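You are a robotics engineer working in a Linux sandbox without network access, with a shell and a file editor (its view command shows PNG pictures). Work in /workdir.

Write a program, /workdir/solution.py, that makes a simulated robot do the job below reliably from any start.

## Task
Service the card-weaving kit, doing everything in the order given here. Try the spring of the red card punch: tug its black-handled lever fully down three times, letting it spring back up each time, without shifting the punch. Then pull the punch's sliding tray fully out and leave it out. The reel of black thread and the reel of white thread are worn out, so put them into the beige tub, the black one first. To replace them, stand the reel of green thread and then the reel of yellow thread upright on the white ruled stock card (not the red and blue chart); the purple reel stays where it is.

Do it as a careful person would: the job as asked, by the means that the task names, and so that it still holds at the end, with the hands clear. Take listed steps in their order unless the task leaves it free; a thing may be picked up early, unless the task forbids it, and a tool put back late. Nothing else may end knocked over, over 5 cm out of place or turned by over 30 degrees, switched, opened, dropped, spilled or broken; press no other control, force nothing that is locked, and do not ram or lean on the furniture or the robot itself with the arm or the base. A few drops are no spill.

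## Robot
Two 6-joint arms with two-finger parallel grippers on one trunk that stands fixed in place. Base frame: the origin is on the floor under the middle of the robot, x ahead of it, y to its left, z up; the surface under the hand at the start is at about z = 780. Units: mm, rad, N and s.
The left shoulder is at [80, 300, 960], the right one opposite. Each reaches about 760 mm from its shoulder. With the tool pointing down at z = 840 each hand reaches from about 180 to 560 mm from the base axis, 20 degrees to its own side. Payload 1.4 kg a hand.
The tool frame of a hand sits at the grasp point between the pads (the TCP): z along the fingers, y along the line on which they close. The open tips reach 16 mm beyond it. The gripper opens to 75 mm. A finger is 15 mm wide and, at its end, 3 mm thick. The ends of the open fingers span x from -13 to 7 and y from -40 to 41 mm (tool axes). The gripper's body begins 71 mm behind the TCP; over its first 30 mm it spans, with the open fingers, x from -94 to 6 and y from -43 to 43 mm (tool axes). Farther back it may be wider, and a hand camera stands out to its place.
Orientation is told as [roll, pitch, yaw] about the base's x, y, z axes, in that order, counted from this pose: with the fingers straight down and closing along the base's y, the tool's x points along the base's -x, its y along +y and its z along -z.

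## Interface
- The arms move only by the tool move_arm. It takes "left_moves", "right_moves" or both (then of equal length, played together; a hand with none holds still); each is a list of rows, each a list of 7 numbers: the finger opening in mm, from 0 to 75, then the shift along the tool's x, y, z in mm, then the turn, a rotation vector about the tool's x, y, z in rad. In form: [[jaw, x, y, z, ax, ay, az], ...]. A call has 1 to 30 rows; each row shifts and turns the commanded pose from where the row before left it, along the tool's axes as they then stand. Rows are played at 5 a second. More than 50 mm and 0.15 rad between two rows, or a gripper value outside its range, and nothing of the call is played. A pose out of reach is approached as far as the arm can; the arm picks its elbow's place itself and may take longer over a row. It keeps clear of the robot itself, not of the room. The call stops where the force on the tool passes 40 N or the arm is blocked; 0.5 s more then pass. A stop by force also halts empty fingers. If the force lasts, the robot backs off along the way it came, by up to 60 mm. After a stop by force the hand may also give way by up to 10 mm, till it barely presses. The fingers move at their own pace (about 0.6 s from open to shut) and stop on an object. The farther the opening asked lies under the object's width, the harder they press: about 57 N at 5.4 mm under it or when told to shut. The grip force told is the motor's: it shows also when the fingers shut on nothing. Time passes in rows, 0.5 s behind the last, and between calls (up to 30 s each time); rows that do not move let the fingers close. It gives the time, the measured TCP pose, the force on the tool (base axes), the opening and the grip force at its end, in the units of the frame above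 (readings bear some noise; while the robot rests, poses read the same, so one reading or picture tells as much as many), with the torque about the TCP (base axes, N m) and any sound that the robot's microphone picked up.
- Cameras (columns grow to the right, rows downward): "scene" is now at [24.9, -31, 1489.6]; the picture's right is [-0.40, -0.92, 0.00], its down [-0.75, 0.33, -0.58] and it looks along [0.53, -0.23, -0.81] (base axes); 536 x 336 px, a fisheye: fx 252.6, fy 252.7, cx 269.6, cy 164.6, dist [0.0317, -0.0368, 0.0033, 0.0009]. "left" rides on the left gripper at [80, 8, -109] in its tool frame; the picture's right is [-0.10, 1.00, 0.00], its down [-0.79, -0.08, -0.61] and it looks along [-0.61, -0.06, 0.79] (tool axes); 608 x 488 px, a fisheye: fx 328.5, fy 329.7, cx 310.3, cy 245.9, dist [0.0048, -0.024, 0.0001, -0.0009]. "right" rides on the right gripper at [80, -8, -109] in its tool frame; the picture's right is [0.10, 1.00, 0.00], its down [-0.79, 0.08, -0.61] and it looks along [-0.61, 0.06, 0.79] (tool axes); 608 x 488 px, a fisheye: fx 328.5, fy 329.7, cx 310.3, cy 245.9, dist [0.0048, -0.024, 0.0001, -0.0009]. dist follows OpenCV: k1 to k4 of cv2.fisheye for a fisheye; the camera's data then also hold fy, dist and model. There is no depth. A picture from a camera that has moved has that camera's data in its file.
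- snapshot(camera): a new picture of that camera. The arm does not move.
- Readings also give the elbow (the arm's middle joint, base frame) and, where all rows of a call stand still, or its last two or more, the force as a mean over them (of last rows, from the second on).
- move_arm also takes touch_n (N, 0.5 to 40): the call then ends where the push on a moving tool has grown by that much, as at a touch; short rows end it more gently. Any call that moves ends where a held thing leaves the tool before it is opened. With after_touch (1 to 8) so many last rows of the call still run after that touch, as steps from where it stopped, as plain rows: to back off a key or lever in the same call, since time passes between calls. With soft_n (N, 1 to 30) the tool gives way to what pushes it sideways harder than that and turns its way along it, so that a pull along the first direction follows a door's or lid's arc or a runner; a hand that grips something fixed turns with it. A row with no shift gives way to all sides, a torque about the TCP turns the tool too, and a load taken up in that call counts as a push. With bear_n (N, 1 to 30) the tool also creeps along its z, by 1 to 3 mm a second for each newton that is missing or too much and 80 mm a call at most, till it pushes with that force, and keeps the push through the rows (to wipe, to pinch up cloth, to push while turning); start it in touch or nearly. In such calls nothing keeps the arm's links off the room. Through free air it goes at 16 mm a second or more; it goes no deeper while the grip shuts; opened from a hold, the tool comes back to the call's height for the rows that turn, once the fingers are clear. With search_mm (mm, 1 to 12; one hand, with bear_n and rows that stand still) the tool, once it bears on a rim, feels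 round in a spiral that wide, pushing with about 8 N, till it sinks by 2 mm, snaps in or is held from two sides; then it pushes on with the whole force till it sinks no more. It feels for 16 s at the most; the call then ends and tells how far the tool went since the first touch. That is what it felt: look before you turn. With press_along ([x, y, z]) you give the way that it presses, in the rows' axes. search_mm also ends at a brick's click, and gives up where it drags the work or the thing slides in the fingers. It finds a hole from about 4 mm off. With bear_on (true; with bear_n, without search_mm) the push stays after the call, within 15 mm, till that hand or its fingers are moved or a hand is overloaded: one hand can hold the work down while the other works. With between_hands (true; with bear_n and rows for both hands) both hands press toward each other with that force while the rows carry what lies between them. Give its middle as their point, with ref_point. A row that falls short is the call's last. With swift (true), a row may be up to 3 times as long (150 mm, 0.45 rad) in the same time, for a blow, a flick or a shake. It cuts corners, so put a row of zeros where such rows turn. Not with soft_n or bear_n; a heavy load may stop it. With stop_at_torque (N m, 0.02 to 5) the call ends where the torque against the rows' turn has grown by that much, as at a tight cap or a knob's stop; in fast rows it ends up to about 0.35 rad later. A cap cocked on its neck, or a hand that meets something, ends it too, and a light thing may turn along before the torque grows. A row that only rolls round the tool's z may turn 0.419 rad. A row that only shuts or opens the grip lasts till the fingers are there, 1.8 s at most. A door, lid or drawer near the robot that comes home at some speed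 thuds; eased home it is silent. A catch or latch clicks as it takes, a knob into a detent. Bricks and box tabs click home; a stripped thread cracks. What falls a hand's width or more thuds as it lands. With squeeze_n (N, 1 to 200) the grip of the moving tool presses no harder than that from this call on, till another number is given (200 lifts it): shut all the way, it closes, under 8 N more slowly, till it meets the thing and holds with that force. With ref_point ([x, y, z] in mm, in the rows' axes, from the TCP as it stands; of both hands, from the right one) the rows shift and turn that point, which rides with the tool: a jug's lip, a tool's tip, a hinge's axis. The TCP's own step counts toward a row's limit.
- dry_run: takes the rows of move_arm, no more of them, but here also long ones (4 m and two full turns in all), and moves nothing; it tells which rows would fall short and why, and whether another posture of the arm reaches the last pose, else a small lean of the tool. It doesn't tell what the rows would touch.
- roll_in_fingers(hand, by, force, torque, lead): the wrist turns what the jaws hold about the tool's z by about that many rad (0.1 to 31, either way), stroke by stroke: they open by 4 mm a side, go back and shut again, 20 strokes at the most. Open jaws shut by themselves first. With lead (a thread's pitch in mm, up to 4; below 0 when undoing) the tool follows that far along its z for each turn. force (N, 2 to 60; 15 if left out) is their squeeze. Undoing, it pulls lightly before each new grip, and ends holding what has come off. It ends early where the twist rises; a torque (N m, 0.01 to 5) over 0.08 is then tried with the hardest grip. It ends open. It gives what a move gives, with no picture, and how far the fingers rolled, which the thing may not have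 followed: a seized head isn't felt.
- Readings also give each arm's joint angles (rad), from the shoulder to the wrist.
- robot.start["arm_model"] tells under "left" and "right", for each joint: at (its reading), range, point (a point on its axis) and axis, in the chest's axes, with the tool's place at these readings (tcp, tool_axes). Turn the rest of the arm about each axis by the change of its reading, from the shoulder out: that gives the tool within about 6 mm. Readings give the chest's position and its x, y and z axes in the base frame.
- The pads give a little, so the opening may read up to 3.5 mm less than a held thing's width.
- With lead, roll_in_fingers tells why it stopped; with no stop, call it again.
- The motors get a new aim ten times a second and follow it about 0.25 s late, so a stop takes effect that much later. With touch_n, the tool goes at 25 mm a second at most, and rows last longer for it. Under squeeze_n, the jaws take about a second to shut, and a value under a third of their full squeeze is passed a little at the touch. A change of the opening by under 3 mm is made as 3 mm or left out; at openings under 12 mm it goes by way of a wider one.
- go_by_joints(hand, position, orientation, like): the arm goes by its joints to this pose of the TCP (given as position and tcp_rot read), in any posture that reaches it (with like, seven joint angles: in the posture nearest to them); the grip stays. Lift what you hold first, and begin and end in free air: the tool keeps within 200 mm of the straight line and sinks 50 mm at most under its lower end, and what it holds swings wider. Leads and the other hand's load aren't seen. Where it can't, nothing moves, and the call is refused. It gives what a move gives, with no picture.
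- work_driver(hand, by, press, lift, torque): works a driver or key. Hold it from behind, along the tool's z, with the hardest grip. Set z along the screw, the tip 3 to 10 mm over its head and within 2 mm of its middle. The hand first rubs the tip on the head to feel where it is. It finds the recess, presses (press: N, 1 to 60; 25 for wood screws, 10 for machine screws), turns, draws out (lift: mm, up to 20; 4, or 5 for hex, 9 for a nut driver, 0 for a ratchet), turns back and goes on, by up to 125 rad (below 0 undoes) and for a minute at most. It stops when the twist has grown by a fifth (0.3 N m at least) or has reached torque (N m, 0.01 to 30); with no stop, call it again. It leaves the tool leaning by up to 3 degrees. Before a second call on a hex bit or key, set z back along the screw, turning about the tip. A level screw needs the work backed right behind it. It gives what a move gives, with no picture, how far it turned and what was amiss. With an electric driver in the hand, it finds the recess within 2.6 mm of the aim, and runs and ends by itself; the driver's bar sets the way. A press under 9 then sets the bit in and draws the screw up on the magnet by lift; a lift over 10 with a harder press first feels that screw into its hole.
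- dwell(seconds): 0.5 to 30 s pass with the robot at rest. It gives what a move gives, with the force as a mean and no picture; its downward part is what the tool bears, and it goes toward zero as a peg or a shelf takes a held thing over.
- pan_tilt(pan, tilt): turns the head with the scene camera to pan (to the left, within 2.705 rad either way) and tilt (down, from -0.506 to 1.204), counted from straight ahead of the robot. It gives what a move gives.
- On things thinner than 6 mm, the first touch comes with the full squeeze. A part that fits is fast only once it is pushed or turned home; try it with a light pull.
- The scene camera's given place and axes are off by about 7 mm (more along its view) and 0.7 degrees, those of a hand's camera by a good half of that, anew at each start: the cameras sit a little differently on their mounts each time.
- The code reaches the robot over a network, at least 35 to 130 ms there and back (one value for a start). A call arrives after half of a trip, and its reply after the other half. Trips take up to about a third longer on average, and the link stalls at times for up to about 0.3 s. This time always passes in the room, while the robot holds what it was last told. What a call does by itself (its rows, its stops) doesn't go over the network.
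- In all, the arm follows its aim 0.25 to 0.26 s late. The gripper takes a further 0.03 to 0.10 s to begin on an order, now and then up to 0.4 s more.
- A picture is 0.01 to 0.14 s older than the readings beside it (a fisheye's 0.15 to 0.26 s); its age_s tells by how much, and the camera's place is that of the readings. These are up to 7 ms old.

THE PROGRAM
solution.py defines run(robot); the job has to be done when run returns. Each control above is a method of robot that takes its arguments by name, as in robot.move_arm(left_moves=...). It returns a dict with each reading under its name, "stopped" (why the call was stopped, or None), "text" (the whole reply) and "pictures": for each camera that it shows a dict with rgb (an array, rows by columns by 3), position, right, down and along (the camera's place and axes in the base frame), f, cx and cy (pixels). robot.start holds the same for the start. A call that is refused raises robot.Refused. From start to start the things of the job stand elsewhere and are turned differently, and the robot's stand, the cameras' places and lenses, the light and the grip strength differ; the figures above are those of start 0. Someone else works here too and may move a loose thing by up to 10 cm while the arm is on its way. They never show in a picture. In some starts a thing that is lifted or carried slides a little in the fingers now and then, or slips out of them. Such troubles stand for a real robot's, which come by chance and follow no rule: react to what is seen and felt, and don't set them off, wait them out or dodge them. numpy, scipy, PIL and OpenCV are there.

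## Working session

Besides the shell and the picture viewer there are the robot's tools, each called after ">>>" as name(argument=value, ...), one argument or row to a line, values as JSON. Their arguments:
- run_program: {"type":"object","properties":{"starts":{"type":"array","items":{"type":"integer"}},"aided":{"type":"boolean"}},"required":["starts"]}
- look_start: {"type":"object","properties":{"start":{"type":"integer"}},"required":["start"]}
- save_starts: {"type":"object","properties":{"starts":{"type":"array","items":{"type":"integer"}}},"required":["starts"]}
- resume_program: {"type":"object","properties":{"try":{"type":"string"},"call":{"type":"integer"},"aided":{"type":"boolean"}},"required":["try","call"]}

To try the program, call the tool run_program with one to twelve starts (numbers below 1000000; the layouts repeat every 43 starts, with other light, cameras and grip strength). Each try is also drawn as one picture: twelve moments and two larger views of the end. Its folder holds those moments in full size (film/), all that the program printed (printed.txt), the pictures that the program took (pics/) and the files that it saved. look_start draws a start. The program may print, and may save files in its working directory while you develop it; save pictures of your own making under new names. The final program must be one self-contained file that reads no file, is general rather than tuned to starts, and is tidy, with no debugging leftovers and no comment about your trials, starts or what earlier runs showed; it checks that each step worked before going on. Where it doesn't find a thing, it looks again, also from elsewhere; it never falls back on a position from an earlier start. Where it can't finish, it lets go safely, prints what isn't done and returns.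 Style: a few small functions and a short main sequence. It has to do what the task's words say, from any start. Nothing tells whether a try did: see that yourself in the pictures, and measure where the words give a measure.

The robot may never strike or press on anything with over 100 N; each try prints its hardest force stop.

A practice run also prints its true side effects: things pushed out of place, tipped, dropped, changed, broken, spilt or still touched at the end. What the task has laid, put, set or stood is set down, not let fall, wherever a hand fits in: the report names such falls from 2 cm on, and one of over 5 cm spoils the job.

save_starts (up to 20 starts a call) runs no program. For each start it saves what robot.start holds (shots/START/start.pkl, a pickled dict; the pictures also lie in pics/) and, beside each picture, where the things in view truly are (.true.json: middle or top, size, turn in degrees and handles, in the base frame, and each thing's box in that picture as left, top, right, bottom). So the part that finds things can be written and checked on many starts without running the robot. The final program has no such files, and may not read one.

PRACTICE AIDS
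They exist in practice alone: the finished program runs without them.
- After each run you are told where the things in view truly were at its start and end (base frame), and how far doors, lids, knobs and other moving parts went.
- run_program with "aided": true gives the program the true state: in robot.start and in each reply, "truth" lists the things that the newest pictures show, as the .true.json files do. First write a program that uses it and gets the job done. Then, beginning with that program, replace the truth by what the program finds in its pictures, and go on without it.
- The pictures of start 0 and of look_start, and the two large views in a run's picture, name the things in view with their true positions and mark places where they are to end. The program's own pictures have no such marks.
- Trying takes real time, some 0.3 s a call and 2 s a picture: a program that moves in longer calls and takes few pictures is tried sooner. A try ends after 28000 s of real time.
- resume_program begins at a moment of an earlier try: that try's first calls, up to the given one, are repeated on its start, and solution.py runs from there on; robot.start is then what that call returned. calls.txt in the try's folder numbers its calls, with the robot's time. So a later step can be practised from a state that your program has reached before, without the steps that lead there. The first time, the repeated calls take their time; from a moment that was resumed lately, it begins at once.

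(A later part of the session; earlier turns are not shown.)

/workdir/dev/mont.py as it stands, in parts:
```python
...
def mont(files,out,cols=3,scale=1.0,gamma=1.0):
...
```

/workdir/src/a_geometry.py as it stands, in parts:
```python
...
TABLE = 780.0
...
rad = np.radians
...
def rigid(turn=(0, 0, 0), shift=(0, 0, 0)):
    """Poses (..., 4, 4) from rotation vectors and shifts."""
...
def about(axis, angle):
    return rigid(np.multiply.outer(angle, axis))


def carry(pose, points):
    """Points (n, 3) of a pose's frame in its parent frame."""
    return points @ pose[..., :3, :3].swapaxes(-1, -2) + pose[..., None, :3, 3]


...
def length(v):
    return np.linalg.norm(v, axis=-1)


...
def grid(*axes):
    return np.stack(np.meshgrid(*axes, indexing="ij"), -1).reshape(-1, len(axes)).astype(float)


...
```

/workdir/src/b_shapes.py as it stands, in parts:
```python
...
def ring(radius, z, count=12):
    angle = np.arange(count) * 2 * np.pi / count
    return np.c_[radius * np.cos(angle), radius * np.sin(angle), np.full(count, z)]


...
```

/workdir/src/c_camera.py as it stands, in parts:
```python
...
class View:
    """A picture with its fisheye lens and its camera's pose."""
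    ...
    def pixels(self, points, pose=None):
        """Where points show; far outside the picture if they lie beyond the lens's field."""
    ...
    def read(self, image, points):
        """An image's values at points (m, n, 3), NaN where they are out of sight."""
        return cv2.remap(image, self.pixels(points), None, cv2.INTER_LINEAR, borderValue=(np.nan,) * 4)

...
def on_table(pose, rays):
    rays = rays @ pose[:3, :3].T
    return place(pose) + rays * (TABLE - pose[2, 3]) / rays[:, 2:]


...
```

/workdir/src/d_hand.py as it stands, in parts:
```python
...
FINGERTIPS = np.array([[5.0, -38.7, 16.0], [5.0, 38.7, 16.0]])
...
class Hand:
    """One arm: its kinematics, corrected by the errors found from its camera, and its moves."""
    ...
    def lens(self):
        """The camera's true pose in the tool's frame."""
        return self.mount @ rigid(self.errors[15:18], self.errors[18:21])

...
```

```bash
cd /workdir; cat src/c_camera.py src/d_hand.py
```

```text
# ---------------------------------------------------------------- pictures

def camera_pose(picture):
    axes = np.transpose([picture["right"], picture["down"], picture["along"]])
    return rigid(Rotation.from_matrix(axes).as_rotvec(), picture["position"])


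class View:
    """A picture with its fisheye lens and its camera's pose."""

    def __init__(self, picture):
        self.rgb, self.pose = np.ascontiguousarray(picture["rgb"]), camera_pose(picture)
        self.focal = np.array([picture["f"], picture.get("fy", picture["f"])], np.float32)
        self.centre = np.array([picture["cx"], picture["cy"]], np.float32)
        self.dist = [float(k) for k in picture.get("dist", (0, 0, 0, 0))]
        self.free = np.ones(self.rgb.shape[:2], np.uint8)

    def pixels(self, points, pose=None):
        """Where points show; far outside the picture if they lie beyond the lens's field."""
        pose = (self.pose if pose is None else pose).astype(np.float32)
        p = (np.asarray(points, np.float32) - place(pose)) @ pose[:3, :3]
        off = np.hypot(p[..., 0], p[..., 1]) + 1e-6
        angle = np.arctan2(off, p[..., 2])
        (k1, k2, k3, k4), a = self.dist, angle * angle
        bent = np.where(angle < 1.0, angle * (1 + a * (k1 + a * (k2 + a * (k3 + a * k4)))), 9)
        return p[..., :2] * (bent / off)[..., None] * self.focal + self.centre

    def read(self, image, points):
        """An image's values at points (m, n, 3), NaN where they are out of sight."""
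        return cv2.remap(image, self.pixels(points), None, cv2.INTER_LINEAR, borderValue=(np.nan,) * 4)

    def hide(self, points):
        """Mark what lies behind a convex body as out of sight."""
        uv = self.pixels(points)
        uv = uv[length(uv - self.centre) < 2 * self.focal[0]]
        if len(uv) > 2:
            hull = cv2.convexHull(uv.astype(np.int32))
            cv2.fillConvexPoly(self.free, hull, 0)
            cv2.polylines(self.free, [hull], True, 0, 9)

    def find_grain(self):
        """Features of the table's grain, found in a plan view: places, descriptors and camera rays."""
        middle = place(self.pose) + 150 * self.pose[:3, 2]
        steps = np.arange(-320.0, 320)
        plane = grid(middle[0] + steps, middle[1] + steps, [TABLE]).reshape(640, 640, 3)
        grey = np.log(self.rgb.mean(2, dtype=np.float32) + 8)
        seen = self.read(self.free.astype(np.float32), plane) == 1
        seen &= length(plane - place(self.pose)) < 2.8 * (self.pose[2, 3] - TABLE)
        plan = np.nan_to_num(self.read(grey, plane), nan=float(grey.mean()))
        plan = np.clip(128 + 400 * (plan - cv2.GaussianBlur(plan, (0, 0), 12)), 0, 255).astype(np.uint8)
        sift = cv2.SIFT_create(1500, contrastThreshold=0.03, edgeThreshold=20, enable_precise_upscale=True)
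        keys = sift.detect(plan, cv2.erode(seen.astype(np.uint8), np.ones((9, 9))))
        keys = [cv2.KeyPoint(*k.pt, k.size, 0, 0, k.octave) for k in {k.pt: k for k in keys}.values()]
        keys, self.marks = sift.compute(plan, keys)
        self.spots = np.array([plane[0, 0] + (k.pt[1], k.pt[0], 0) for k in keys]).reshape(-1, 3)
        self.rays = (self.spots - place(self.pose)) @ self.pose[:3, :3]


def shared_grain(a, b):
    """Camera rays of up to 40 spots of the table that two views share."""
    if min(len(a.spots), len(b.spots)) < 20:
        return None
    near = (length(a.spots[:, None, :2] - b.spots[None, :, :2]) < 60).astype(np.uint8)
    found = cv2.BFMatcher().knnMatch(a.marks, b.marks, 2, mask=near)
    pairs = np.array([(m[0].queryIdx, m[0].trainIdx) for m in found
                      if len(m) == 2 and m[0].distance < 0.8 * m[1].distance])
    if len(pairs) < 25:
        return None
    _, fits = cv2.findHomography(a.spots[pairs[:, 0], :2], b.spots[pairs[:, 1], :2], cv2.RANSAC, 1.5)
    if fits is None or fits.sum() < 25:
        return None
    pairs = pairs[fits[:, 0] > 0]
    pairs = pairs[::len(pairs) // 40 + 1]
    return a.rays[pairs[:, 0]], b.rays[pairs[:, 1]]


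def on_table(pose, rays):
    rays = rays @ pose[:3, :3].T
    return place(pose) + rays * (TABLE - pose[2, 3]) / rays[:, 2:]


def find_fingertip(views, expected):
    """The pixel of an open fingertip: the top of what stays dark in all the views."""
    corner = np.round(expected).astype(int) - 25
    crops = [v.rgb[corner[1]:corner[1] + 60, corner[0]:corner[0] + 50].mean(2) for v in views]
    grey = cv2.resize(np.percentile(crops, 70, axis=0), None, fx=4, fy=4, interpolation=cv2.INTER_CUBIC)
    dark = grey < (np.percentile(grey, 4) + np.median(grey[:60])) / 2
    _, labels, stats, _ = cv2.connectedComponentsWithStats(dark.astype(np.uint8))
    rows, columns = np.nonzero(labels == 1 + stats[1:, cv2.CC_STAT_AREA].argmax())
    return corner + (np.array([columns[rows < rows.min() + 8].mean(), rows.min()]) + 0.5) / 4 - 0.5


# ---------------------------------------------------------------- arms

JOINTS = [0, 1, 3, 4, 5, 6]
OPEN = 75.0
FINGERTIPS = np.array([[5.0, -38.7, 16.0], [5.0, 38.7, 16.0]])
# Likely size of the errors of: joint readings, arm base (turn, shift), tool length, camera mount (turn, shift).
ERROR_SIZES = np.r_[rad([0.8, 0.4, 0.6, 3.5, 3.5, 3.5]), rad([0.3, 0.4, 0.1]), [10, 10, 8], [2, 2, 4],
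                    rad([0.3] * 3), [4] * 3]


class Hand:
    """One arm: its kinematics, corrected by the errors found from its camera, and its moves."""

    def __init__(self, robot, side):
        start, model = robot.start, robot.start["arm_model"][side]
        chest = rigid(Rotation.from_matrix(np.transpose(start["chest axes"])).as_rotvec(), start["chest position"])
        self.robot, self.side, self.reading = robot, side, start
        self.at, self.limits = np.array(model["at"])[JOINTS], np.array(model["range"])[JOINTS]
        self.limits += [0.06, -0.06]
        self.limits[2, 0] = 0.45  # short of the stretched elbow
        self.points = carry(chest, np.array(model["point"])[JOINTS])
        self.axes = np.array(model["axis"])[JOINTS] @ chest[:3, :3].T
        self.tool_at = chest @ rigid(Rotation.from_matrix(np.transpose(model["tool_axes"])).as_rotvec(), model["tcp"])
        self.mount = np.linalg.inv(self.nominal(self.q)) @ camera_pose(start["pictures"][side])
        self.errors, self.aim = np.zeros(len(ERROR_SIZES)), self.q
        self.jaw, self.load, self.tips = OPEN, None, None

    def told(self, name):
        return np.array(self.reading[f"{self.side}_{name}"])

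    @property
    def q(self):
        return self.told("joint angles")[JOINTS]

    def links(self, q):
        steps = rigid(self.axes * (q - self.at)[..., None], self.points) @ rigid(shift=-self.points)
        return list(itertools.accumulate(np.moveaxis(steps, -3, 0), np.matmul))

    def nominal(self, q):
        """The tool's pose as the robot reckons it."""
        return self.links(q)[-1] @ self.tool_at

    def base(self):
        return rigid(self.errors[6:9], self.points[0] + self.errors[9:12]) @ rigid(shift=-self.points[0])

    def tool(self, q=None):
        """The tool's true pose."""
        q = self.q if q is None else q
        return self.base() @ self.nominal(q + self.errors[:6]) @ rigid(shift=self.errors[12:15])

    def lens(self):
        """The camera's true pose in the tool's frame."""
        return self.mount @ rigid(self.errors[15:18], self.errors[18:21])

    def heading(self, point):
        return bearing(point - self.points[0])

    def solve(self, poses):
        """Joint readings that give true tool poses (n, 4, 4), and which of them are in reach."""
        goals = np.linalg.inv(self.base()) @ poses @ rigid(shift=-self.errors[12:15])
        q = np.tile(self.at, (len(goals), 1))
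        q[:, 0] = self.axes[0, 2] * self.heading(place(goals))
        q[:, 5] = 0
        for _ in range(30):
            links = np.stack(self.links(q + self.errors[:6]), 1)
            now = links[:, -1] @ self.tool_at
            shift, turn = between(now, goals)
            axes = np.einsum("njab,jb->nja", links[..., :3, :3], self.axes)
            arms = place(now)[:, None] - np.einsum("njab,jb->nja", links[..., :3, :3], self.points) - place(links)
            effect = np.concatenate([np.cross(axes, arms) @ now[:, :3, :3], 200 * axes @ now[:, :3, :3]], 2)
            miss = np.c_[shift, 200 * turn]
            step = np.linalg.solve(effect @ effect.swapaxes(1, 2) + 25 * np.eye(6), effect @ miss[..., None])[..., 0]
            q = np.clip(q + step / np.maximum(1, np.abs(step).max(1, keepdims=True) / 0.4), *self.limits.T)
        return q, length(miss) < 0.5

    def room(self, things, poses, jaw=None):
        """Clearance of the hand, with what it holds, at tool poses."""
        balls = hand_balls(self.jaw if jaw is None else jaw)
        if self.load is not None:
            balls = np.vstack([balls, np.c_[carry(self.load, REEL_POINTS), np.zeros(len(REEL_POINTS))]])
        points = carry(poses, balls[:, :3])
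        return gap(things, np.concatenate([points, np.broadcast_to(balls[:, 3:], points[..., :1].shape)], -1))

    def play(self, path, **options):
        """Command a row for each set of joint angles. Returns why the arm stopped early, if it did."""
        poses = self.nominal(np.vstack([self.aim, path]))
        rows = np.c_[(np.full(len(path), self.jaw), *between(poses[:-1], poses[1:]))].tolist()
        for first in range(0, len(rows), 30):
            self.reading = self.robot.move_arm(**{f"{self.side}_moves": rows[first:first + 30]}, **options)
            if self.reading["stopped"]:
                self.aim = self.q
                return self.reading["stopped"]
        self.aim = np.array(path[-1])
        return None

    def glide(self, way, pace=40.0, **options):
        """Ease through joint waypoints at up to pace mm a row."""
        way = np.vstack([self.aim, way])
        fine = np.vstack([np.linspace(a, b, 10, endpoint=False) for a, b in zip(way, way[1:])] + [way[-1]])
        poses = self.nominal(fine)
        shift, turn = between(poses[:-1], poses[1:])
        done = np.r_[0, np.cumsum(np.maximum(length(shift), 320 * length(turn)) + 1e-6)]
        count = int(done[-1] / pace) + 3
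        stops = np.cumsum(np.minimum(np.minimum(np.arange(count), np.arange(count)[::-1]) + 1, 3))
        return self.play(np.transpose([np.interp(stops / stops[-1] * done[-1], done, j) for j in fine.T]), **options)

    def settle(self, q, within=1.2):
        """Take up what friction leaves between the joints and q."""
        for _ in range(6):
            shift, turn = between(self.nominal(self.q), self.nominal(q))
            if length(shift) < within and length(turn) < 0.02:
                break
            if self.glide([self.aim + np.clip(q - self.q, -0.03, 0.03)]):
                break

    def grip(self, jaw, force=200):
        """Set the fingers; returns their opening."""
        self.jaw = float(jaw)
        self.play([self.aim] * 3, squeeze_n=force)
        return float(self.told("gripper_width"))

    def view(self):
        """A picture from the hand at rest."""
        self.reading = self.robot.dwell(seconds=0.5)
        view = View(self.robot.snapshot(camera=self.side)["pictures"][self.side])
        view.hand, view.q, view.pose = self, self.q, self.tool() @ self.lens()
        parts = list(hand_parts(float(self.told("gripper_width"))))
        if self.load is not None:
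            parts.append(carry(self.load, REEL_POINTS))
        for part in parts:
            view.hide(carry(self.tool(), part))
        view.free[int(view.pixels(carry(self.tool(), np.array([[6.0, 0, -72]])))[0, 1]):] = 0
        return view


def calibrate(hand, views, ties):
    """Fit the arm's errors so that its views agree on the table's grain and show the fingertips where they are."""
    own = [v for v in views if v.hand is hand]
    ties = [tie for tie in ties if hand in (tie[0].hand, tie[1].hand)]

    def misfit(scaled):
        hand.errors = scaled * ERROR_SIZES
        for view, tool in zip(own, hand.tool(np.array([v.q for v in own])) @ hand.lens()):
            view.pose = tool
        parts = [scaled]
        for a, b, rays_a, rays_b in ties:
            here, there = on_table(a.pose, rays_a), on_table(b.pose, rays_b)
            spread = 0.015 * (length(here - place(a.pose)) + length(there - place(b.pose)))
            apart = (here - there)[:, :2] / spread[:, None]
            parts.append((apart / (1 + 4 * length(apart)[:, None] ** 2) ** 0.25).ravel())
        if hand.tips is not None:
            parts.append(2 * (own[0].pixels(FINGERTIPS, hand.lens()) - hand.tips).ravel())
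        return np.concatenate(parts)

    def slopes(scaled):
        now = misfit(scaled)
        return np.transpose([(misfit(scaled + step) - now) / 0.01 for step in 0.01 * np.eye(len(scaled))])

    misfit(least_squares(misfit, hand.errors / ERROR_SIZES, slopes, max_nfev=25, ftol=1e-4).x)
```

```bash
cd /workdir; cat dev/w0.py; cat dev/mont.py; cat shots/0/pics/*scene*.true.json 2>/dev/null | head -100; ls shots/0 shots/0/pics
```

```text
# heading from the middle of the sweep, tilt, yaw, lean (degrees); reach and height (mm)
SURVEY = [(-32, 8, 10, 0, 330, 200), (-24, 32, 30, -12, 520, 190), (-12, 12, -35, 14, 390, 170),
          (0, 0, 50, 0, 280, 170), (2, 34, -10, 0, 540, 180), (14, 14, 30, -16, 400, 200),
          (24, 30, -35, 12, 490, 200), (32, 6, -15, 0, 330, 190)]


class Bench:
    def __init__(self, robot):
        self.robot, self.things, self.views, self.ties = robot, {}, [], []
        self.hands = [Hand(robot, side) for side in ("right", "left")]

    def look(self, hand, fit=True):
        view = hand.view()
        view.find_grain()
        for other in sorted(self.views, key=lambda v: length(place(v.pose) - place(view.pose)))[:5]:
            shared = shared_grain(view, other)
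            if shared:
                self.ties.append((view, other, *shared))
        self.views.append(view)
        if fit:
            calibrate(hand, self.views, self.ties)
        return view

    def travel(self, hand, q, pace=40.0):
        along = np.linspace(0, 1, 25)[:, None]
        ways = np.array([hand.aim + along * (q - hand.aim) - lift * np.sin(np.pi * along) ** 0.5 * np.eye(6)[1]
                         for lift in (0, 0.1, 0.2, 0.35, 0.5, 0.7)])
        poses = hand.tool(ways)
        room = np.minimum(hand.room(self.things, poses), hand.room({}, poses) - 90)
        way = ways[np.minimum(room.min(1), min(25, room[0, 0] - 1, room[0, -1] - 1)).argmax()]
        return hand.glide(way[1:], pace)

    def park(self, hand):
        yaw = hand.heading(place(hand.tool_at)) + rad(25) * np.sign(hand.points[0, 1])
        pose = rigid(shift=[*hand.points[0, :2], TABLE + 210]) @ about(Z, yaw) @ rigid(shift=250 * X) @ attitude(0, rad(5))
        self.travel(hand, hand.solve(pose[None])[0][0])

    def survey(self, hand):
        start, punch = hand.heading(place(hand.tool_at)), hand.heading(place(self.things["punch"]))
        views = []
        for heading, tilt, yaw, lean, reach, height in SURVEY:
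            pose = (rigid(shift=[*hand.points[0, :2], TABLE + height]) @ about(Z, (start + punch) / 2 + rad(heading))
                    @ rigid(shift=reach * X) @ attitude(rad(yaw), rad(tilt), rad(lean)))
            q, ok = hand.solve(pose[None]); q = q[0]
            if not ok[0]: print('survey pose out of reach', heading)
            while hand.room(self.things, hand.tool(q)) < 45:
                q[1] -= 0.03
            self.travel(hand, q)
            views.append(self.look(hand, fit=False))
        hand.tips = np.array([find_fingertip(views, uv) for uv in views[0].pixels(FINGERTIPS, hand.lens())])
        calibrate(hand, self.views, self.ties)
        self.park(hand)

import pickle, time
np.set_printoptions(precision=2, suppress=True, linewidth=160)
def dump(b, extra):
    def vd(v):
        d = {k: x for k, x in v.__dict__.items() if k not in ('hand', 'marks', 'spots', 'rays')}
        d['side'] = v.hand.side if hasattr(v, 'hand') else 'scene'
        return d
    pickle.dump(dict(views=[vd(v) for v in b.views], ties=[(b.views.index(a), b.views.index(c), r, s) for a, c, r, s in b.ties],
        hands={h.side: dict(errors=h.errors, tips=h.tips) for h in b.hands}, scene=[vd(v) for v in extra['scene']], truth=extra['truth'],
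        start={k: v for k, v in b.robot.start.items()}), open('data.pkl', 'wb'))
def run(robot):
    b = Bench(robot)
    for h in b.hands:
        h.glide(h.solve((rigid(shift=[-30, 0, 70]) @ h.tool())[None])[0])
    for h in b.hands: b.park(h)
    scene = []; truth = {}
    for pan in (0, -0.8):
        robot.pan_tilt(pan=pan, tilt=0.9); robot.dwell(seconds=0.5)
        r = robot.snapshot(camera='scene'); scene.append(View(r['pictures']['scene']))
        for t in r['truth']: truth[t['name'], tuple(t['centre'])] = t
    t = [t for t in truth.values() if t['name'] == 'card punch lever'][0]
    yaw = np.arctan2(t['axis'][0], -t['axis'][1])
    P = rigid(shift=[*t['pivot'][:2], TABLE]) @ about(Z, yaw) @ rigid(shift=-120 * X)
    b.things.update(punch=P, lever=P @ lever_frame(0))
    t0 = time.process_time()
    for h in b.hands:
        if length((place(P) - h.points[0])[:2]) < 880: b.survey(h)
    dump(b, dict(scene=scene, truth=list(truth.values())))
    print('ties', len(b.ties), 'cpu', round(time.process_time() - t0))
import sys,cv2,numpy as np,glob
def mont(files,out,cols=3,scale=1.0,gamma=1.0):
    ims=[]
    for f in files:
        im=cv2.imread(f) if isinstance(f,str) else f
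        if gamma!=1: im=(255*(im/255.)**gamma).astype(np.uint8)
        im=cv2.resize(im,None,fx=scale,fy=scale,interpolation=cv2.INTER_CUBIC)
        if isinstance(f,str): cv2.putText(im,f.split('/')[-1][:-4],(5,18),0,0.55,(0,255,255),2)
        ims.append(im)
    H=max(i.shape[0] for i in ims);W=max(i.shape[1] for i in ims)
    rows=(len(ims)+cols-1)//cols
    o=np.zeros((rows*H,cols*W,3),np.uint8)
    for k,i in enumerate(ims): o[k//cols*H:k//cols*H+i.shape[0],k%cols*W:k%cols*W+i.shape[1]]=i
    cv2.imwrite(out,o)
if __name__=='__main__':
    mont(sys.argv[4:],'/workdir/tmp/a.png',int(sys.argv[1]),float(sys.argv[2]),float(sys.argv[3]))
{"time_s": 0.0, "things": [{"name": "card punch lever", "centre": [667.0, 60.0, 932.0], "handles": [[637.0, 60.0, 969.0]], "moves": "turns", "axis": [0.0, -1.0, 0.0], "pivot": [750.0, 60.0, 863.0], "now": -0.0, "shut_open": [0.0, 36.0], "box": [158, 123, 172, 133]}, {"name": "card punch tray", "centre": [659.0, 60.0, 801.0], "handles": [[605.0, 60.0, 816.0]], "moves": "slides", "axis": [-1.0, 0.0, 0.0], "now": 0.0, "shut_open": [0.0, 120.0], "box": [168, 153, 190, 167]}, {"name": "thread spool", "centre": [590.0, -154.0, 805.0], "size": [28.0, 28.0, 43.0], "yaw": -90.0, "tilt": 0, "foot_top_z": [784.0, 827.0], "box": [235, 140, 244, 153]}, {"name": "waste tub", "centre": [609.0, -359.0, 828.0], "size": [124.0, 121.0, 95.0], "yaw": -3.0, "tilt": 0, "foot_top_z": [780.0, 875.0], "box": [272, 101, 294, 128]}, {"name": "thread spool", "centre": [590.0, -186.0, 805.0], "size": [28.0, 28.0, 43.0], "yaw": -90.0, "tilt": 0, "foot_top_z": [784.0, 827.0], "box": [242, 137, 251, 150]}, {"name": "thread spool", "centre": [414.0, -112.0, 801.0], "size": [28.0, 28.0, 43.0], "yaw": -168.0, "tilt": 0, "foot_top_z": [780.0, 823.0], "box": [240, 185, 250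, 200]}, {"name": "pasteboard stock card", "centre": [479.0, -236.0, 780.0], "size": [127.0, 76.0, 1.0], "yaw": -92.0, "tilt": 0, "foot_top_z": [780.0, 781.0], "box": [253, 153, 296, 181]}, {"name": "thread spool", "centre": [387.0, -155.0, 801.0], "size": [28.0, 28.0, 43.0], "yaw": -90.0, "tilt": 0, "foot_top_z": [780.0, 823.0], "box": [257, 187, 267, 201]}, {"name": "ink pad", "centre": [470.0, 450.0, 788.0], "size": [110.0, 144.0, 16.0], "yaw": -90.0, "tilt": 0, "foot_top_z": [780.0, 796.0], "box": [73, 217, 107, 265]}, {"name": "thread spool", "centre": [480.0, -470.0, 801.0], "size": [28.0, 28.0, 43.0], "yaw": -90.0, "tilt": 0, "foot_top_z": [780.0, 823.0], "box": [327, 134, 337, 148]}, {"name": "sponge", "centre": [600.0, 300.0, 796.0], "corners": [[643.0, 268.0, 783.0], [613.0, 352.0, 783.0], [557.0, 332.0, 797.0], [587.0, 248.0, 809.0]], "top_z": 812.0, "box": [108, 175, 136, 205]}, {"name": "bead dish", "centre": [590.0, -170.0, 796.0], "size": [96.0, 94.0, 33.0], "yaw": -90.0, "tilt": 0, "foot_top_z": [780.0, 813.0], "box": [230, 134, 257, 157]}, {"name": "rubber stamp", "centre": [630.0, 470.0, 819.0], "size": [62.0, 32.0, 78.0], "yaw": -90.0, "tilt": 0, "foot_top_z": [780.0, 858.0], "handles": [[630.0, 470.0, 841.0]]}, {"name": "threading chart", "centre": [733.0, -280.0, 780.0], "corners": [[795.0, -194.0, 780.0], [677.0, -190.0, 780.0], [671.0, -365.0, 780.0], [789.0, -370.0, 780.0]], "top_z": 780.0, "own_corners": [[677.0, -190.0, 780.0], [671.0, -365.0, 780.0], [789.0, -370.0, 780.0], [795.0, -194.0, 780.0]], "lies_open": 1.0, "box": [232, 102, 275, 131]}, {"name": "green card blank", "centre": [740.0, 375.0, 780.0], "size": [58.0, 61.0, 1.0], "yaw": -95.0, "tilt": 0, "foot_top_z": [780.0, 781.0], "box": [98, 161, 111, 177]}, {"name": "card punch", "centre":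 [630.0, 60.0, 827.0], "size": [110.0, 300.0, 95.0], "yaw": -90.0, "tilt": 0, "foot_top_z": [780.0, 875.0], "box": [157, 117, 205, 204]}]}shots/0:
pics
start.pkl

shots/0/pics:
000_left.json
000_left.png
000_left.true.json
000_right.json
000_right.png
000_right.true.json
000_scene.json
000_scene.png
000_scene.true.json
```

>>> run_program(
  starts=[0,4],
  aided=true,
)

```text
start 0: the program ran to its end; ended at 84 s after 60 calls; force stops 0; side effects: none; picture: runs/007_start0/film.png
truly, at the start (base frame, mm): card punch lever middle [667.0, 60.0, 932.0], turned to -0.0 degrees (shut 0.0, open 36.0); card punch tray middle [659.0, 60.0, 801.0], slid to 0.0 (shut 0.0, open 120.0); thread spool middle [590.0, -154.0, 805.0], turned -90.0 degrees; waste tub middle [609.0, -359.0, 828.0], turned -3.0 degrees; thread spool middle [590.0, -186.0, 805.0], turned -90.0 degrees; thread spool middle [414.0, -112.0, 801.0], turned -168.0 degrees; pasteboard stock card middle [479.0, -236.0, 780.0], turned -92.0 degrees; thread spool middle [387.0, -155.0, 801.0], turned -90.0 degrees; ink pad middle [470.0, 450.0, 788.0], turned -90.0 degrees; thread spool middle [480.0, -470.0, 801.0], turned -90.0 degrees; sponge middle [600.0, 300.0, 796.0]; bead dish middle [590.0, -170.0, 796.0], turned -90.0 degrees; rubber stamp middle [630.0, 470.0, 819.0], turned -90.0 degrees; threading chart middle [733.0, -280.0, 780.0], its own corners [[677.0, -190.0, 780.0], [671.0, -365.0, 780.0], [789.0, -370.0, 780.0], [795.0, -194.0, 780.0]], 100% lying open; green card blank middle [740.0, 375.0, 780.0], turned -95.0 degrees; card punch middle [630.0, 60.0, 827.0], turned -90.0 degrees
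truly, at the end (base frame, mm): card punch lever middle [667.0, 60.0, 932.0], turned to -0.0 degrees (shut 0.0, open 36.0); card punch tray middle [659.0, 60.0, 801.0], slid to 0.0 (shut 0.0, open 120.0); thread spool middle [590.0, -154.0, 805.0], turned -90.0 degrees; waste tub middle [609.0, -359.0, 828.0], turned -3.0 degrees; thread spool middle [590.0, -186.0, 805.0], turned -90.0 degrees; thread spool middle [414.0, -112.0, 801.0], turned -168.0 degrees; pasteboard stock card middle [479.0, -236.0, 780.0], turned -92.0 degrees; thread spool middle [387.0, -155.0, 801.0], turned -90.0 degrees; ink pad middle [470.0, 450.0, 788.0], turned -90.0 degrees; thread spool middle [480.0, -470.0, 801.0], turned -90.0 degrees; sponge middle [600.0, 300.0, 796.0]; rubber stamp middle [630.0, 470.0, 819.0], turned -90.0 degrees; bead dish middle [590.0, -170.0, 796.0], turned -90.0 degrees
truly, parts that move: card punch lever turns from 0 (shut) to 36 (open) degrees: -0 at the start, -0 to -0 on the way, -0 at the end; card punch tray slides from 0 (shut) to 120 (open) mm: 0 at the start, 0 to 0 on the way, 0 at the end; bead box lid turns from 0 (shut) to 170 (open) degrees: -0 at the start, -0 to -0 on the way, -0 at the end; card punch ram slides from 0 (shut) to 10 (open) mm: -0 at the start, -0 to -0 on the way, -0 at the end
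ties 52 cpu 7

start 4: the program ran to its end; ended at 53 s after 35 calls; force stops 0; side effects: none; picture: runs/007_start4/film.png
truly, at the start (base frame, mm): card punch lever middle [585.0, -500.0, 932.0], turned to -0.0 degrees (shut 0.0, open 36.0); card punch tray middle [579.0, -494.0, 801.0], slid to 0.0 (shut 0.0, open 120.0); thread spool middle [379.0, -597.0, 805.0], turned -135.0 degrees; waste tub middle [204.0, -813.0, 828.0], turned -147.0 degrees; thread spool middle [356.0, -619.0, 805.0], turned -135.0 degrees; thread spool middle [330.0, -453.0, 801.0], turned -13.0 degrees; pasteboard stock card middle [269.0, -540.0, 780.0], turned 63.0 degrees; thread spool middle [109.0, -642.0, 801.0], turned 150.0 degrees; thread spool middle [78.0, -742.0, 801.0], turned -135.0 degrees; bead dish middle [368.0, -608.0, 796.0], turned -135.0 degrees; threading chart middle [391.0, -787.0, 780.0], its own corners [[415.0, -683.0, 780.0], [287.0, -803.0, 780.0], [367.0, -890.0, 780.0], [496.0, -770.0, 780.0]], 100% lying open; bead box lid middle [278.0, -953.0, 805.0], turned to -0.0 degrees (shut 0.0, open 170.0); red bead box middle [276.0, -955.0, 792.0], turned -136.0 degrees; lace bobbin bag middle [528.0, -716.0, 789.0], turned -135.0 degrees; weaving card middle [438.0, -904.0, 789.0], turned -128.0 degrees; weaving card middle [439.0, -903.0, 788.0], turned -128.0 degrees
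truly, at the end (base frame, mm): card punch lever middle [585.0, -500.0, 932.0], turned to -0.0 degrees (shut 0.0, open 36.0); card punch tray middle [579.0, -494.0, 801.0], slid to 0.0 (shut 0.0, open 120.0); thread spool middle [379.0, -597.0, 805.0], turned -135.0 degrees; waste tub middle [204.0, -813.0, 828.0], turned -147.0 degrees; thread spool middle [356.0, -619.0, 805.0], turned -135.0 degrees; thread spool middle [330.0, -453.0, 801.0], turned -13.0 degrees; pasteboard stock card middle [269.0, -540.0, 780.0], turned 63.0 degrees; thread spool middle [109.0, -642.0, 801.0], turned 150.0 degrees; thread spool middle [78.0, -742.0, 801.0], turned -135.0 degrees; bead dish middle [368.0, -608.0, 796.0], turned -135.0 degrees
truly, parts that move: card punch lever turns from 0 (shut) to 36 (open) degrees: -0 at the start, -0 to -0 on the way, -0 at the end; card punch tray slides from 0 (shut) to 120 (open) mm: 0 at the start, 0 to 0 on the way, 0 at the end; bead box lid turns from 0 (shut) to 170 (open) degrees: -0 at the start, -0 to -0 on the way, -0 at the end; card punch ram slides from 0 (shut) to 10 (open) mm: -0 at the start, -0 to -0 on the way, -0 at the end
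ties 20 cpu 3
```

```bash
cd /workdir; ls runs/007_start0 runs/007_start0/pics; cd dev; python3 mont.py 4 0.62 1 $(ls ../runs/007_start0/pics/*.png | grep -v scene | tail -16)
```

```text
runs/007_start0:
calls.txt
data.pkl
film
film.png
pics
printed.txt
solution.py

runs/007_start0/pics:
000_left.json
000_left.png
000_right.json
000_right.png
000_scene.json
000_scene.png
008_scene.json
008_scene.png
011_scene.json
011_scene.png
014_right.json
014_right.png
018_right.json
018_right.png
022_right.json
022_right.png
026_right.json
026_right.png
029_right.json
029_right.png
033_right.json
033_right.png
037_right.json
037_right.png
040_right.json
040_right.png
045_left.json
045_left.png
049_left.json
049_left.png
053_left.json
053_left.png
057_left.json
057_left.png
060_left.json
060_left.png
064_left.json
064_left.png
068_left.json
068_left.png
071_left.json
071_left.png
```

View /workdir/tmp/a.png

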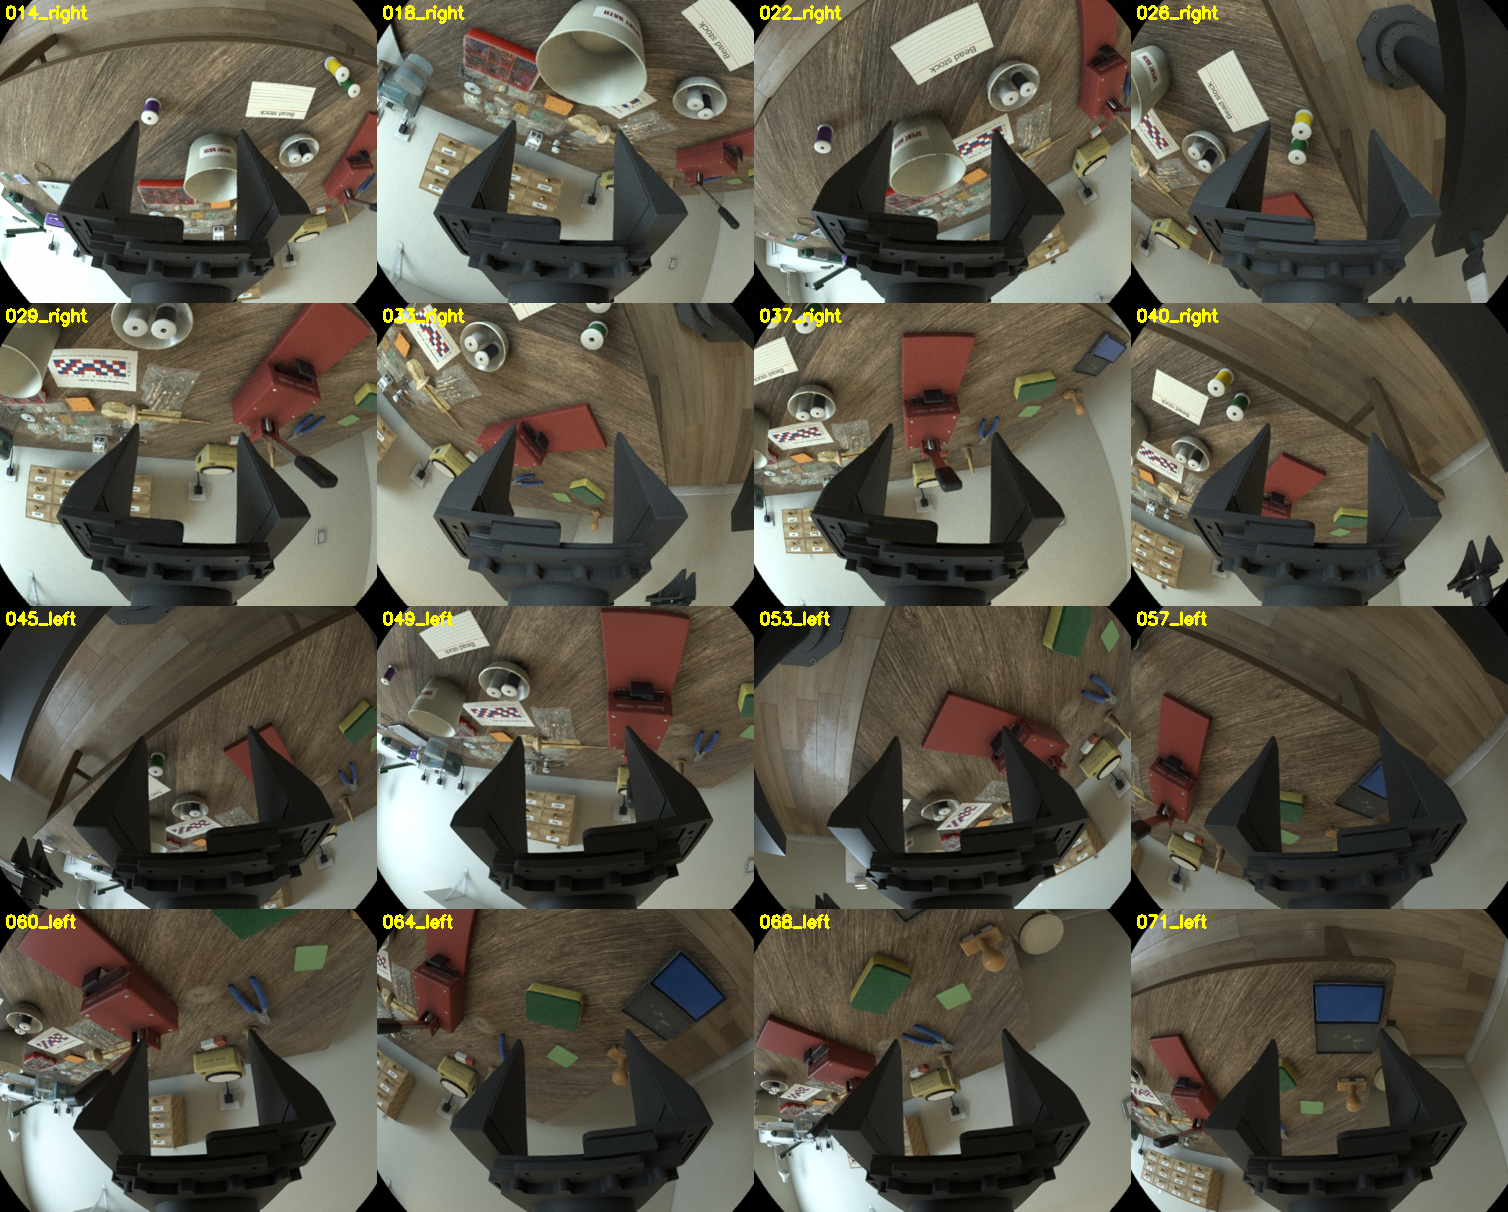

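```bash
cd /workdir; cat > dev/lib.py <<'EOF'
import sys, pickle, glob, time, json, os
sys.path.insert(0,'/workdir/dev')
from mont import mont
def source(*names):
    return ''.join(open(f).read() for f in sorted(glob.glob('/workdir/src/*.py')) if not names or os.path.basename(f)[0] in names)
exec(source())
np.set_printoptions(precision=2, suppress=True, linewidth=170)
class FakeRobot:
    def __init__(s,start): s.start=start
class Data: pass
def load(folder):
    d=pickle.load(open(folder+'/data.pkl','rb')); D=Data(); D.raw=d
    D.robot=FakeRobot(d['start'])
    D.hands={s:Hand(D.robot,s) for s in ('right','left')}
    for s,h in D.hands.items(): h.errors=d['hands'][s]['errors']; h.tips=d['hands'][s]['tips']
    def mk(x):
        v=View.__new__(View); v.__dict__.update(x)
        if x['side']!='scene': v.hand=D.hands[x['side']]
        return v
    D.views=[mk(x) for x in d['views']]; D.scene=[mk(x) for x in d['scene']]
    D.ties=[(D.views[a],D.views[b],r,s) for a,b,r,s in d['ties']]
    D.truth=d['truth']
    T={}
    by=lambda n:[t for t in D.truth if t['name']==n]
    t=by('card punch lever')[0]
    yaw=np.arctan2(t['axis'][0],-t['axis'][1])
    T['punch']=rigid(shift=[*t['pivot'][:2],TABLE])@about(Z,yaw)@rigid(shift=-120*X)
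    for n,k in (('waste tub','tub'),('bead dish','dish'),('pasteboard stock card','card')):
        if by(n): t=by(n)[0]; T[k]=rigid(Z*rad(t['yaw'] if k=='card' else 0),[*t['centre'][:2],TABLE])
    D.T=T; D.reels=[np.array([*t['centre'][:2],np.mean(t['foot_top_z'])]) for t in by('thread spool')]
    return D
def dots(v,pts,im,col,s=1):
    for u in v.pixels(np.asarray(pts,float)):
        if abs(u).max()<2000: cv2.circle(im,tuple(np.round((u+.5)*s*16-8).astype(int)),10,col,-1,cv2.LINE_AA,4)
EOF
cat > dev/chk.py <<'EOF'
exec(open('/workdir/dev/lib.py').read())
D=load(sys.argv[1])
for s,h in D.hands.items():
    e=h.errors; print(s,'joints',np.degrees(e[:6]),'base',np.degrees(e[6:9]),e[9:12],'tool',e[12:15],'cam',np.degrees(e[15:18]),e[18:21])
    if h.tips is not None:
        own=[v for v in D.views if v.hand is h]
        print(' tips',h.tips.ravel(),'res',(own[0].pixels(FINGERTIPS,h.lens())-h.tips).ravel())
r=[length((on_table(a.pose,ra)-on_table(b.pose,rb))) for a,b,ra,rb in D.ties]
print('tie medians',np.array([np.median(x) for x in r]))
ims=[]
for v in D.views:
    im=v.rgb[...,::-1].copy()
    for c in D.reels: dots(v,c+ring(14,21.5,16),im,(0,0,255))
    if 'tub' in D.T: dots(v,carry(D.T['tub'],ring(62,95,40)),im,(0,0,255))
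    if 'dish' in D.T: dots(v,carry(D.T['dish'],ring(47.5,33,30)),im,(0,0,255))
    if 'card' in D.T: dots(v,carry(D.T['card'],grid([-63.5,0,63.5],[-38,0,38],[0])),im,(0,0,255))
    dots(v,carry(D.T['punch'],grid(np.linspace(-150,0,8),[-55,55],[15])),im,(0,255,0))
    ims.append(im[:330])
mont([ims[int(i)] for i in sys.argv[2:]],'/workdir/tmp/a.png',2,1.25)
EOF
python3 dev/chk.py runs/007_start4 0;  python3 dev/chk.py runs/007_start0 1 2 4 5 6 9
```

```text
right joints [-0.01  0.35  0.07  0.63 -0.65 -2.56] base [ 0.31 -0.36 -0.  ] [ 0.    0.   -2.63] tool [ 2.33  0.26 -6.67] cam [-0.06 -0.14 -0.18] [ 2.22 -2.68 -2.7 ]
 tips [223.46 205.62 389.06 219.62] res [ 0.12  0.   -0.12  0.  ]
left joints [0. 0. 0. 0. 0. 0.] base [0. 0. 0.] [0. 0. 0.] tool [0. 0. 0.] cam [0. 0. 0.] [0. 0. 0.]
tie medians [1.37 1.01 1.82 1.83 0.86 1.42 2.8  2.57 3.47 1.15 4.11 3.45 2.33 2.59 4.01 2.5  1.74 0.72 1.   1.16]
right joints [ 0.    0.16 -0.48 -2.57 -0.85  1.46] base [0.15 0.12 0.  ] [-0.   -0.   -0.78] tool [ 1.49  1.63 -5.6 ] cam [-0.32  0.01  0.02] [2.07 2.47 1.02]
 tips [220.31 193.38 390.42 207.62] res [ 0.1  -0.04 -0.14  0.07]
left joints [-0.05  0.31  0.08 -0.35 -1.19 -0.36] base [ 0.31 -0.11  0.  ] [11.38 12.11  2.68] tool [ 2.65  1.05 -5.18] cam [-0.32  0.11  0.64] [-3.47  1.85  3.6 ]
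 tips [228.59 209.38 404.14 192.38] res [ 0.1  -0.41 -0.17  0.46]
tie medians [2.4  1.3  1.18 0.77 1.4  1.44 5.57 1.66 2.28 0.91 2.1  1.11 2.48 1.02 0.9  1.14 1.37 0.93 1.15 2.09 1.06 1.51 1.16 2.67 2.92 1.79 1.58 1.68 1.39 0.83 0.86 0.85 1.11
 1.13 0.79 3.88 5.02 4.24 0.67 0.73 3.71 1.92 1.31 0.8  4.13 1.41 0.75 1.25 0.79 0.81 1.39 0.99]
```

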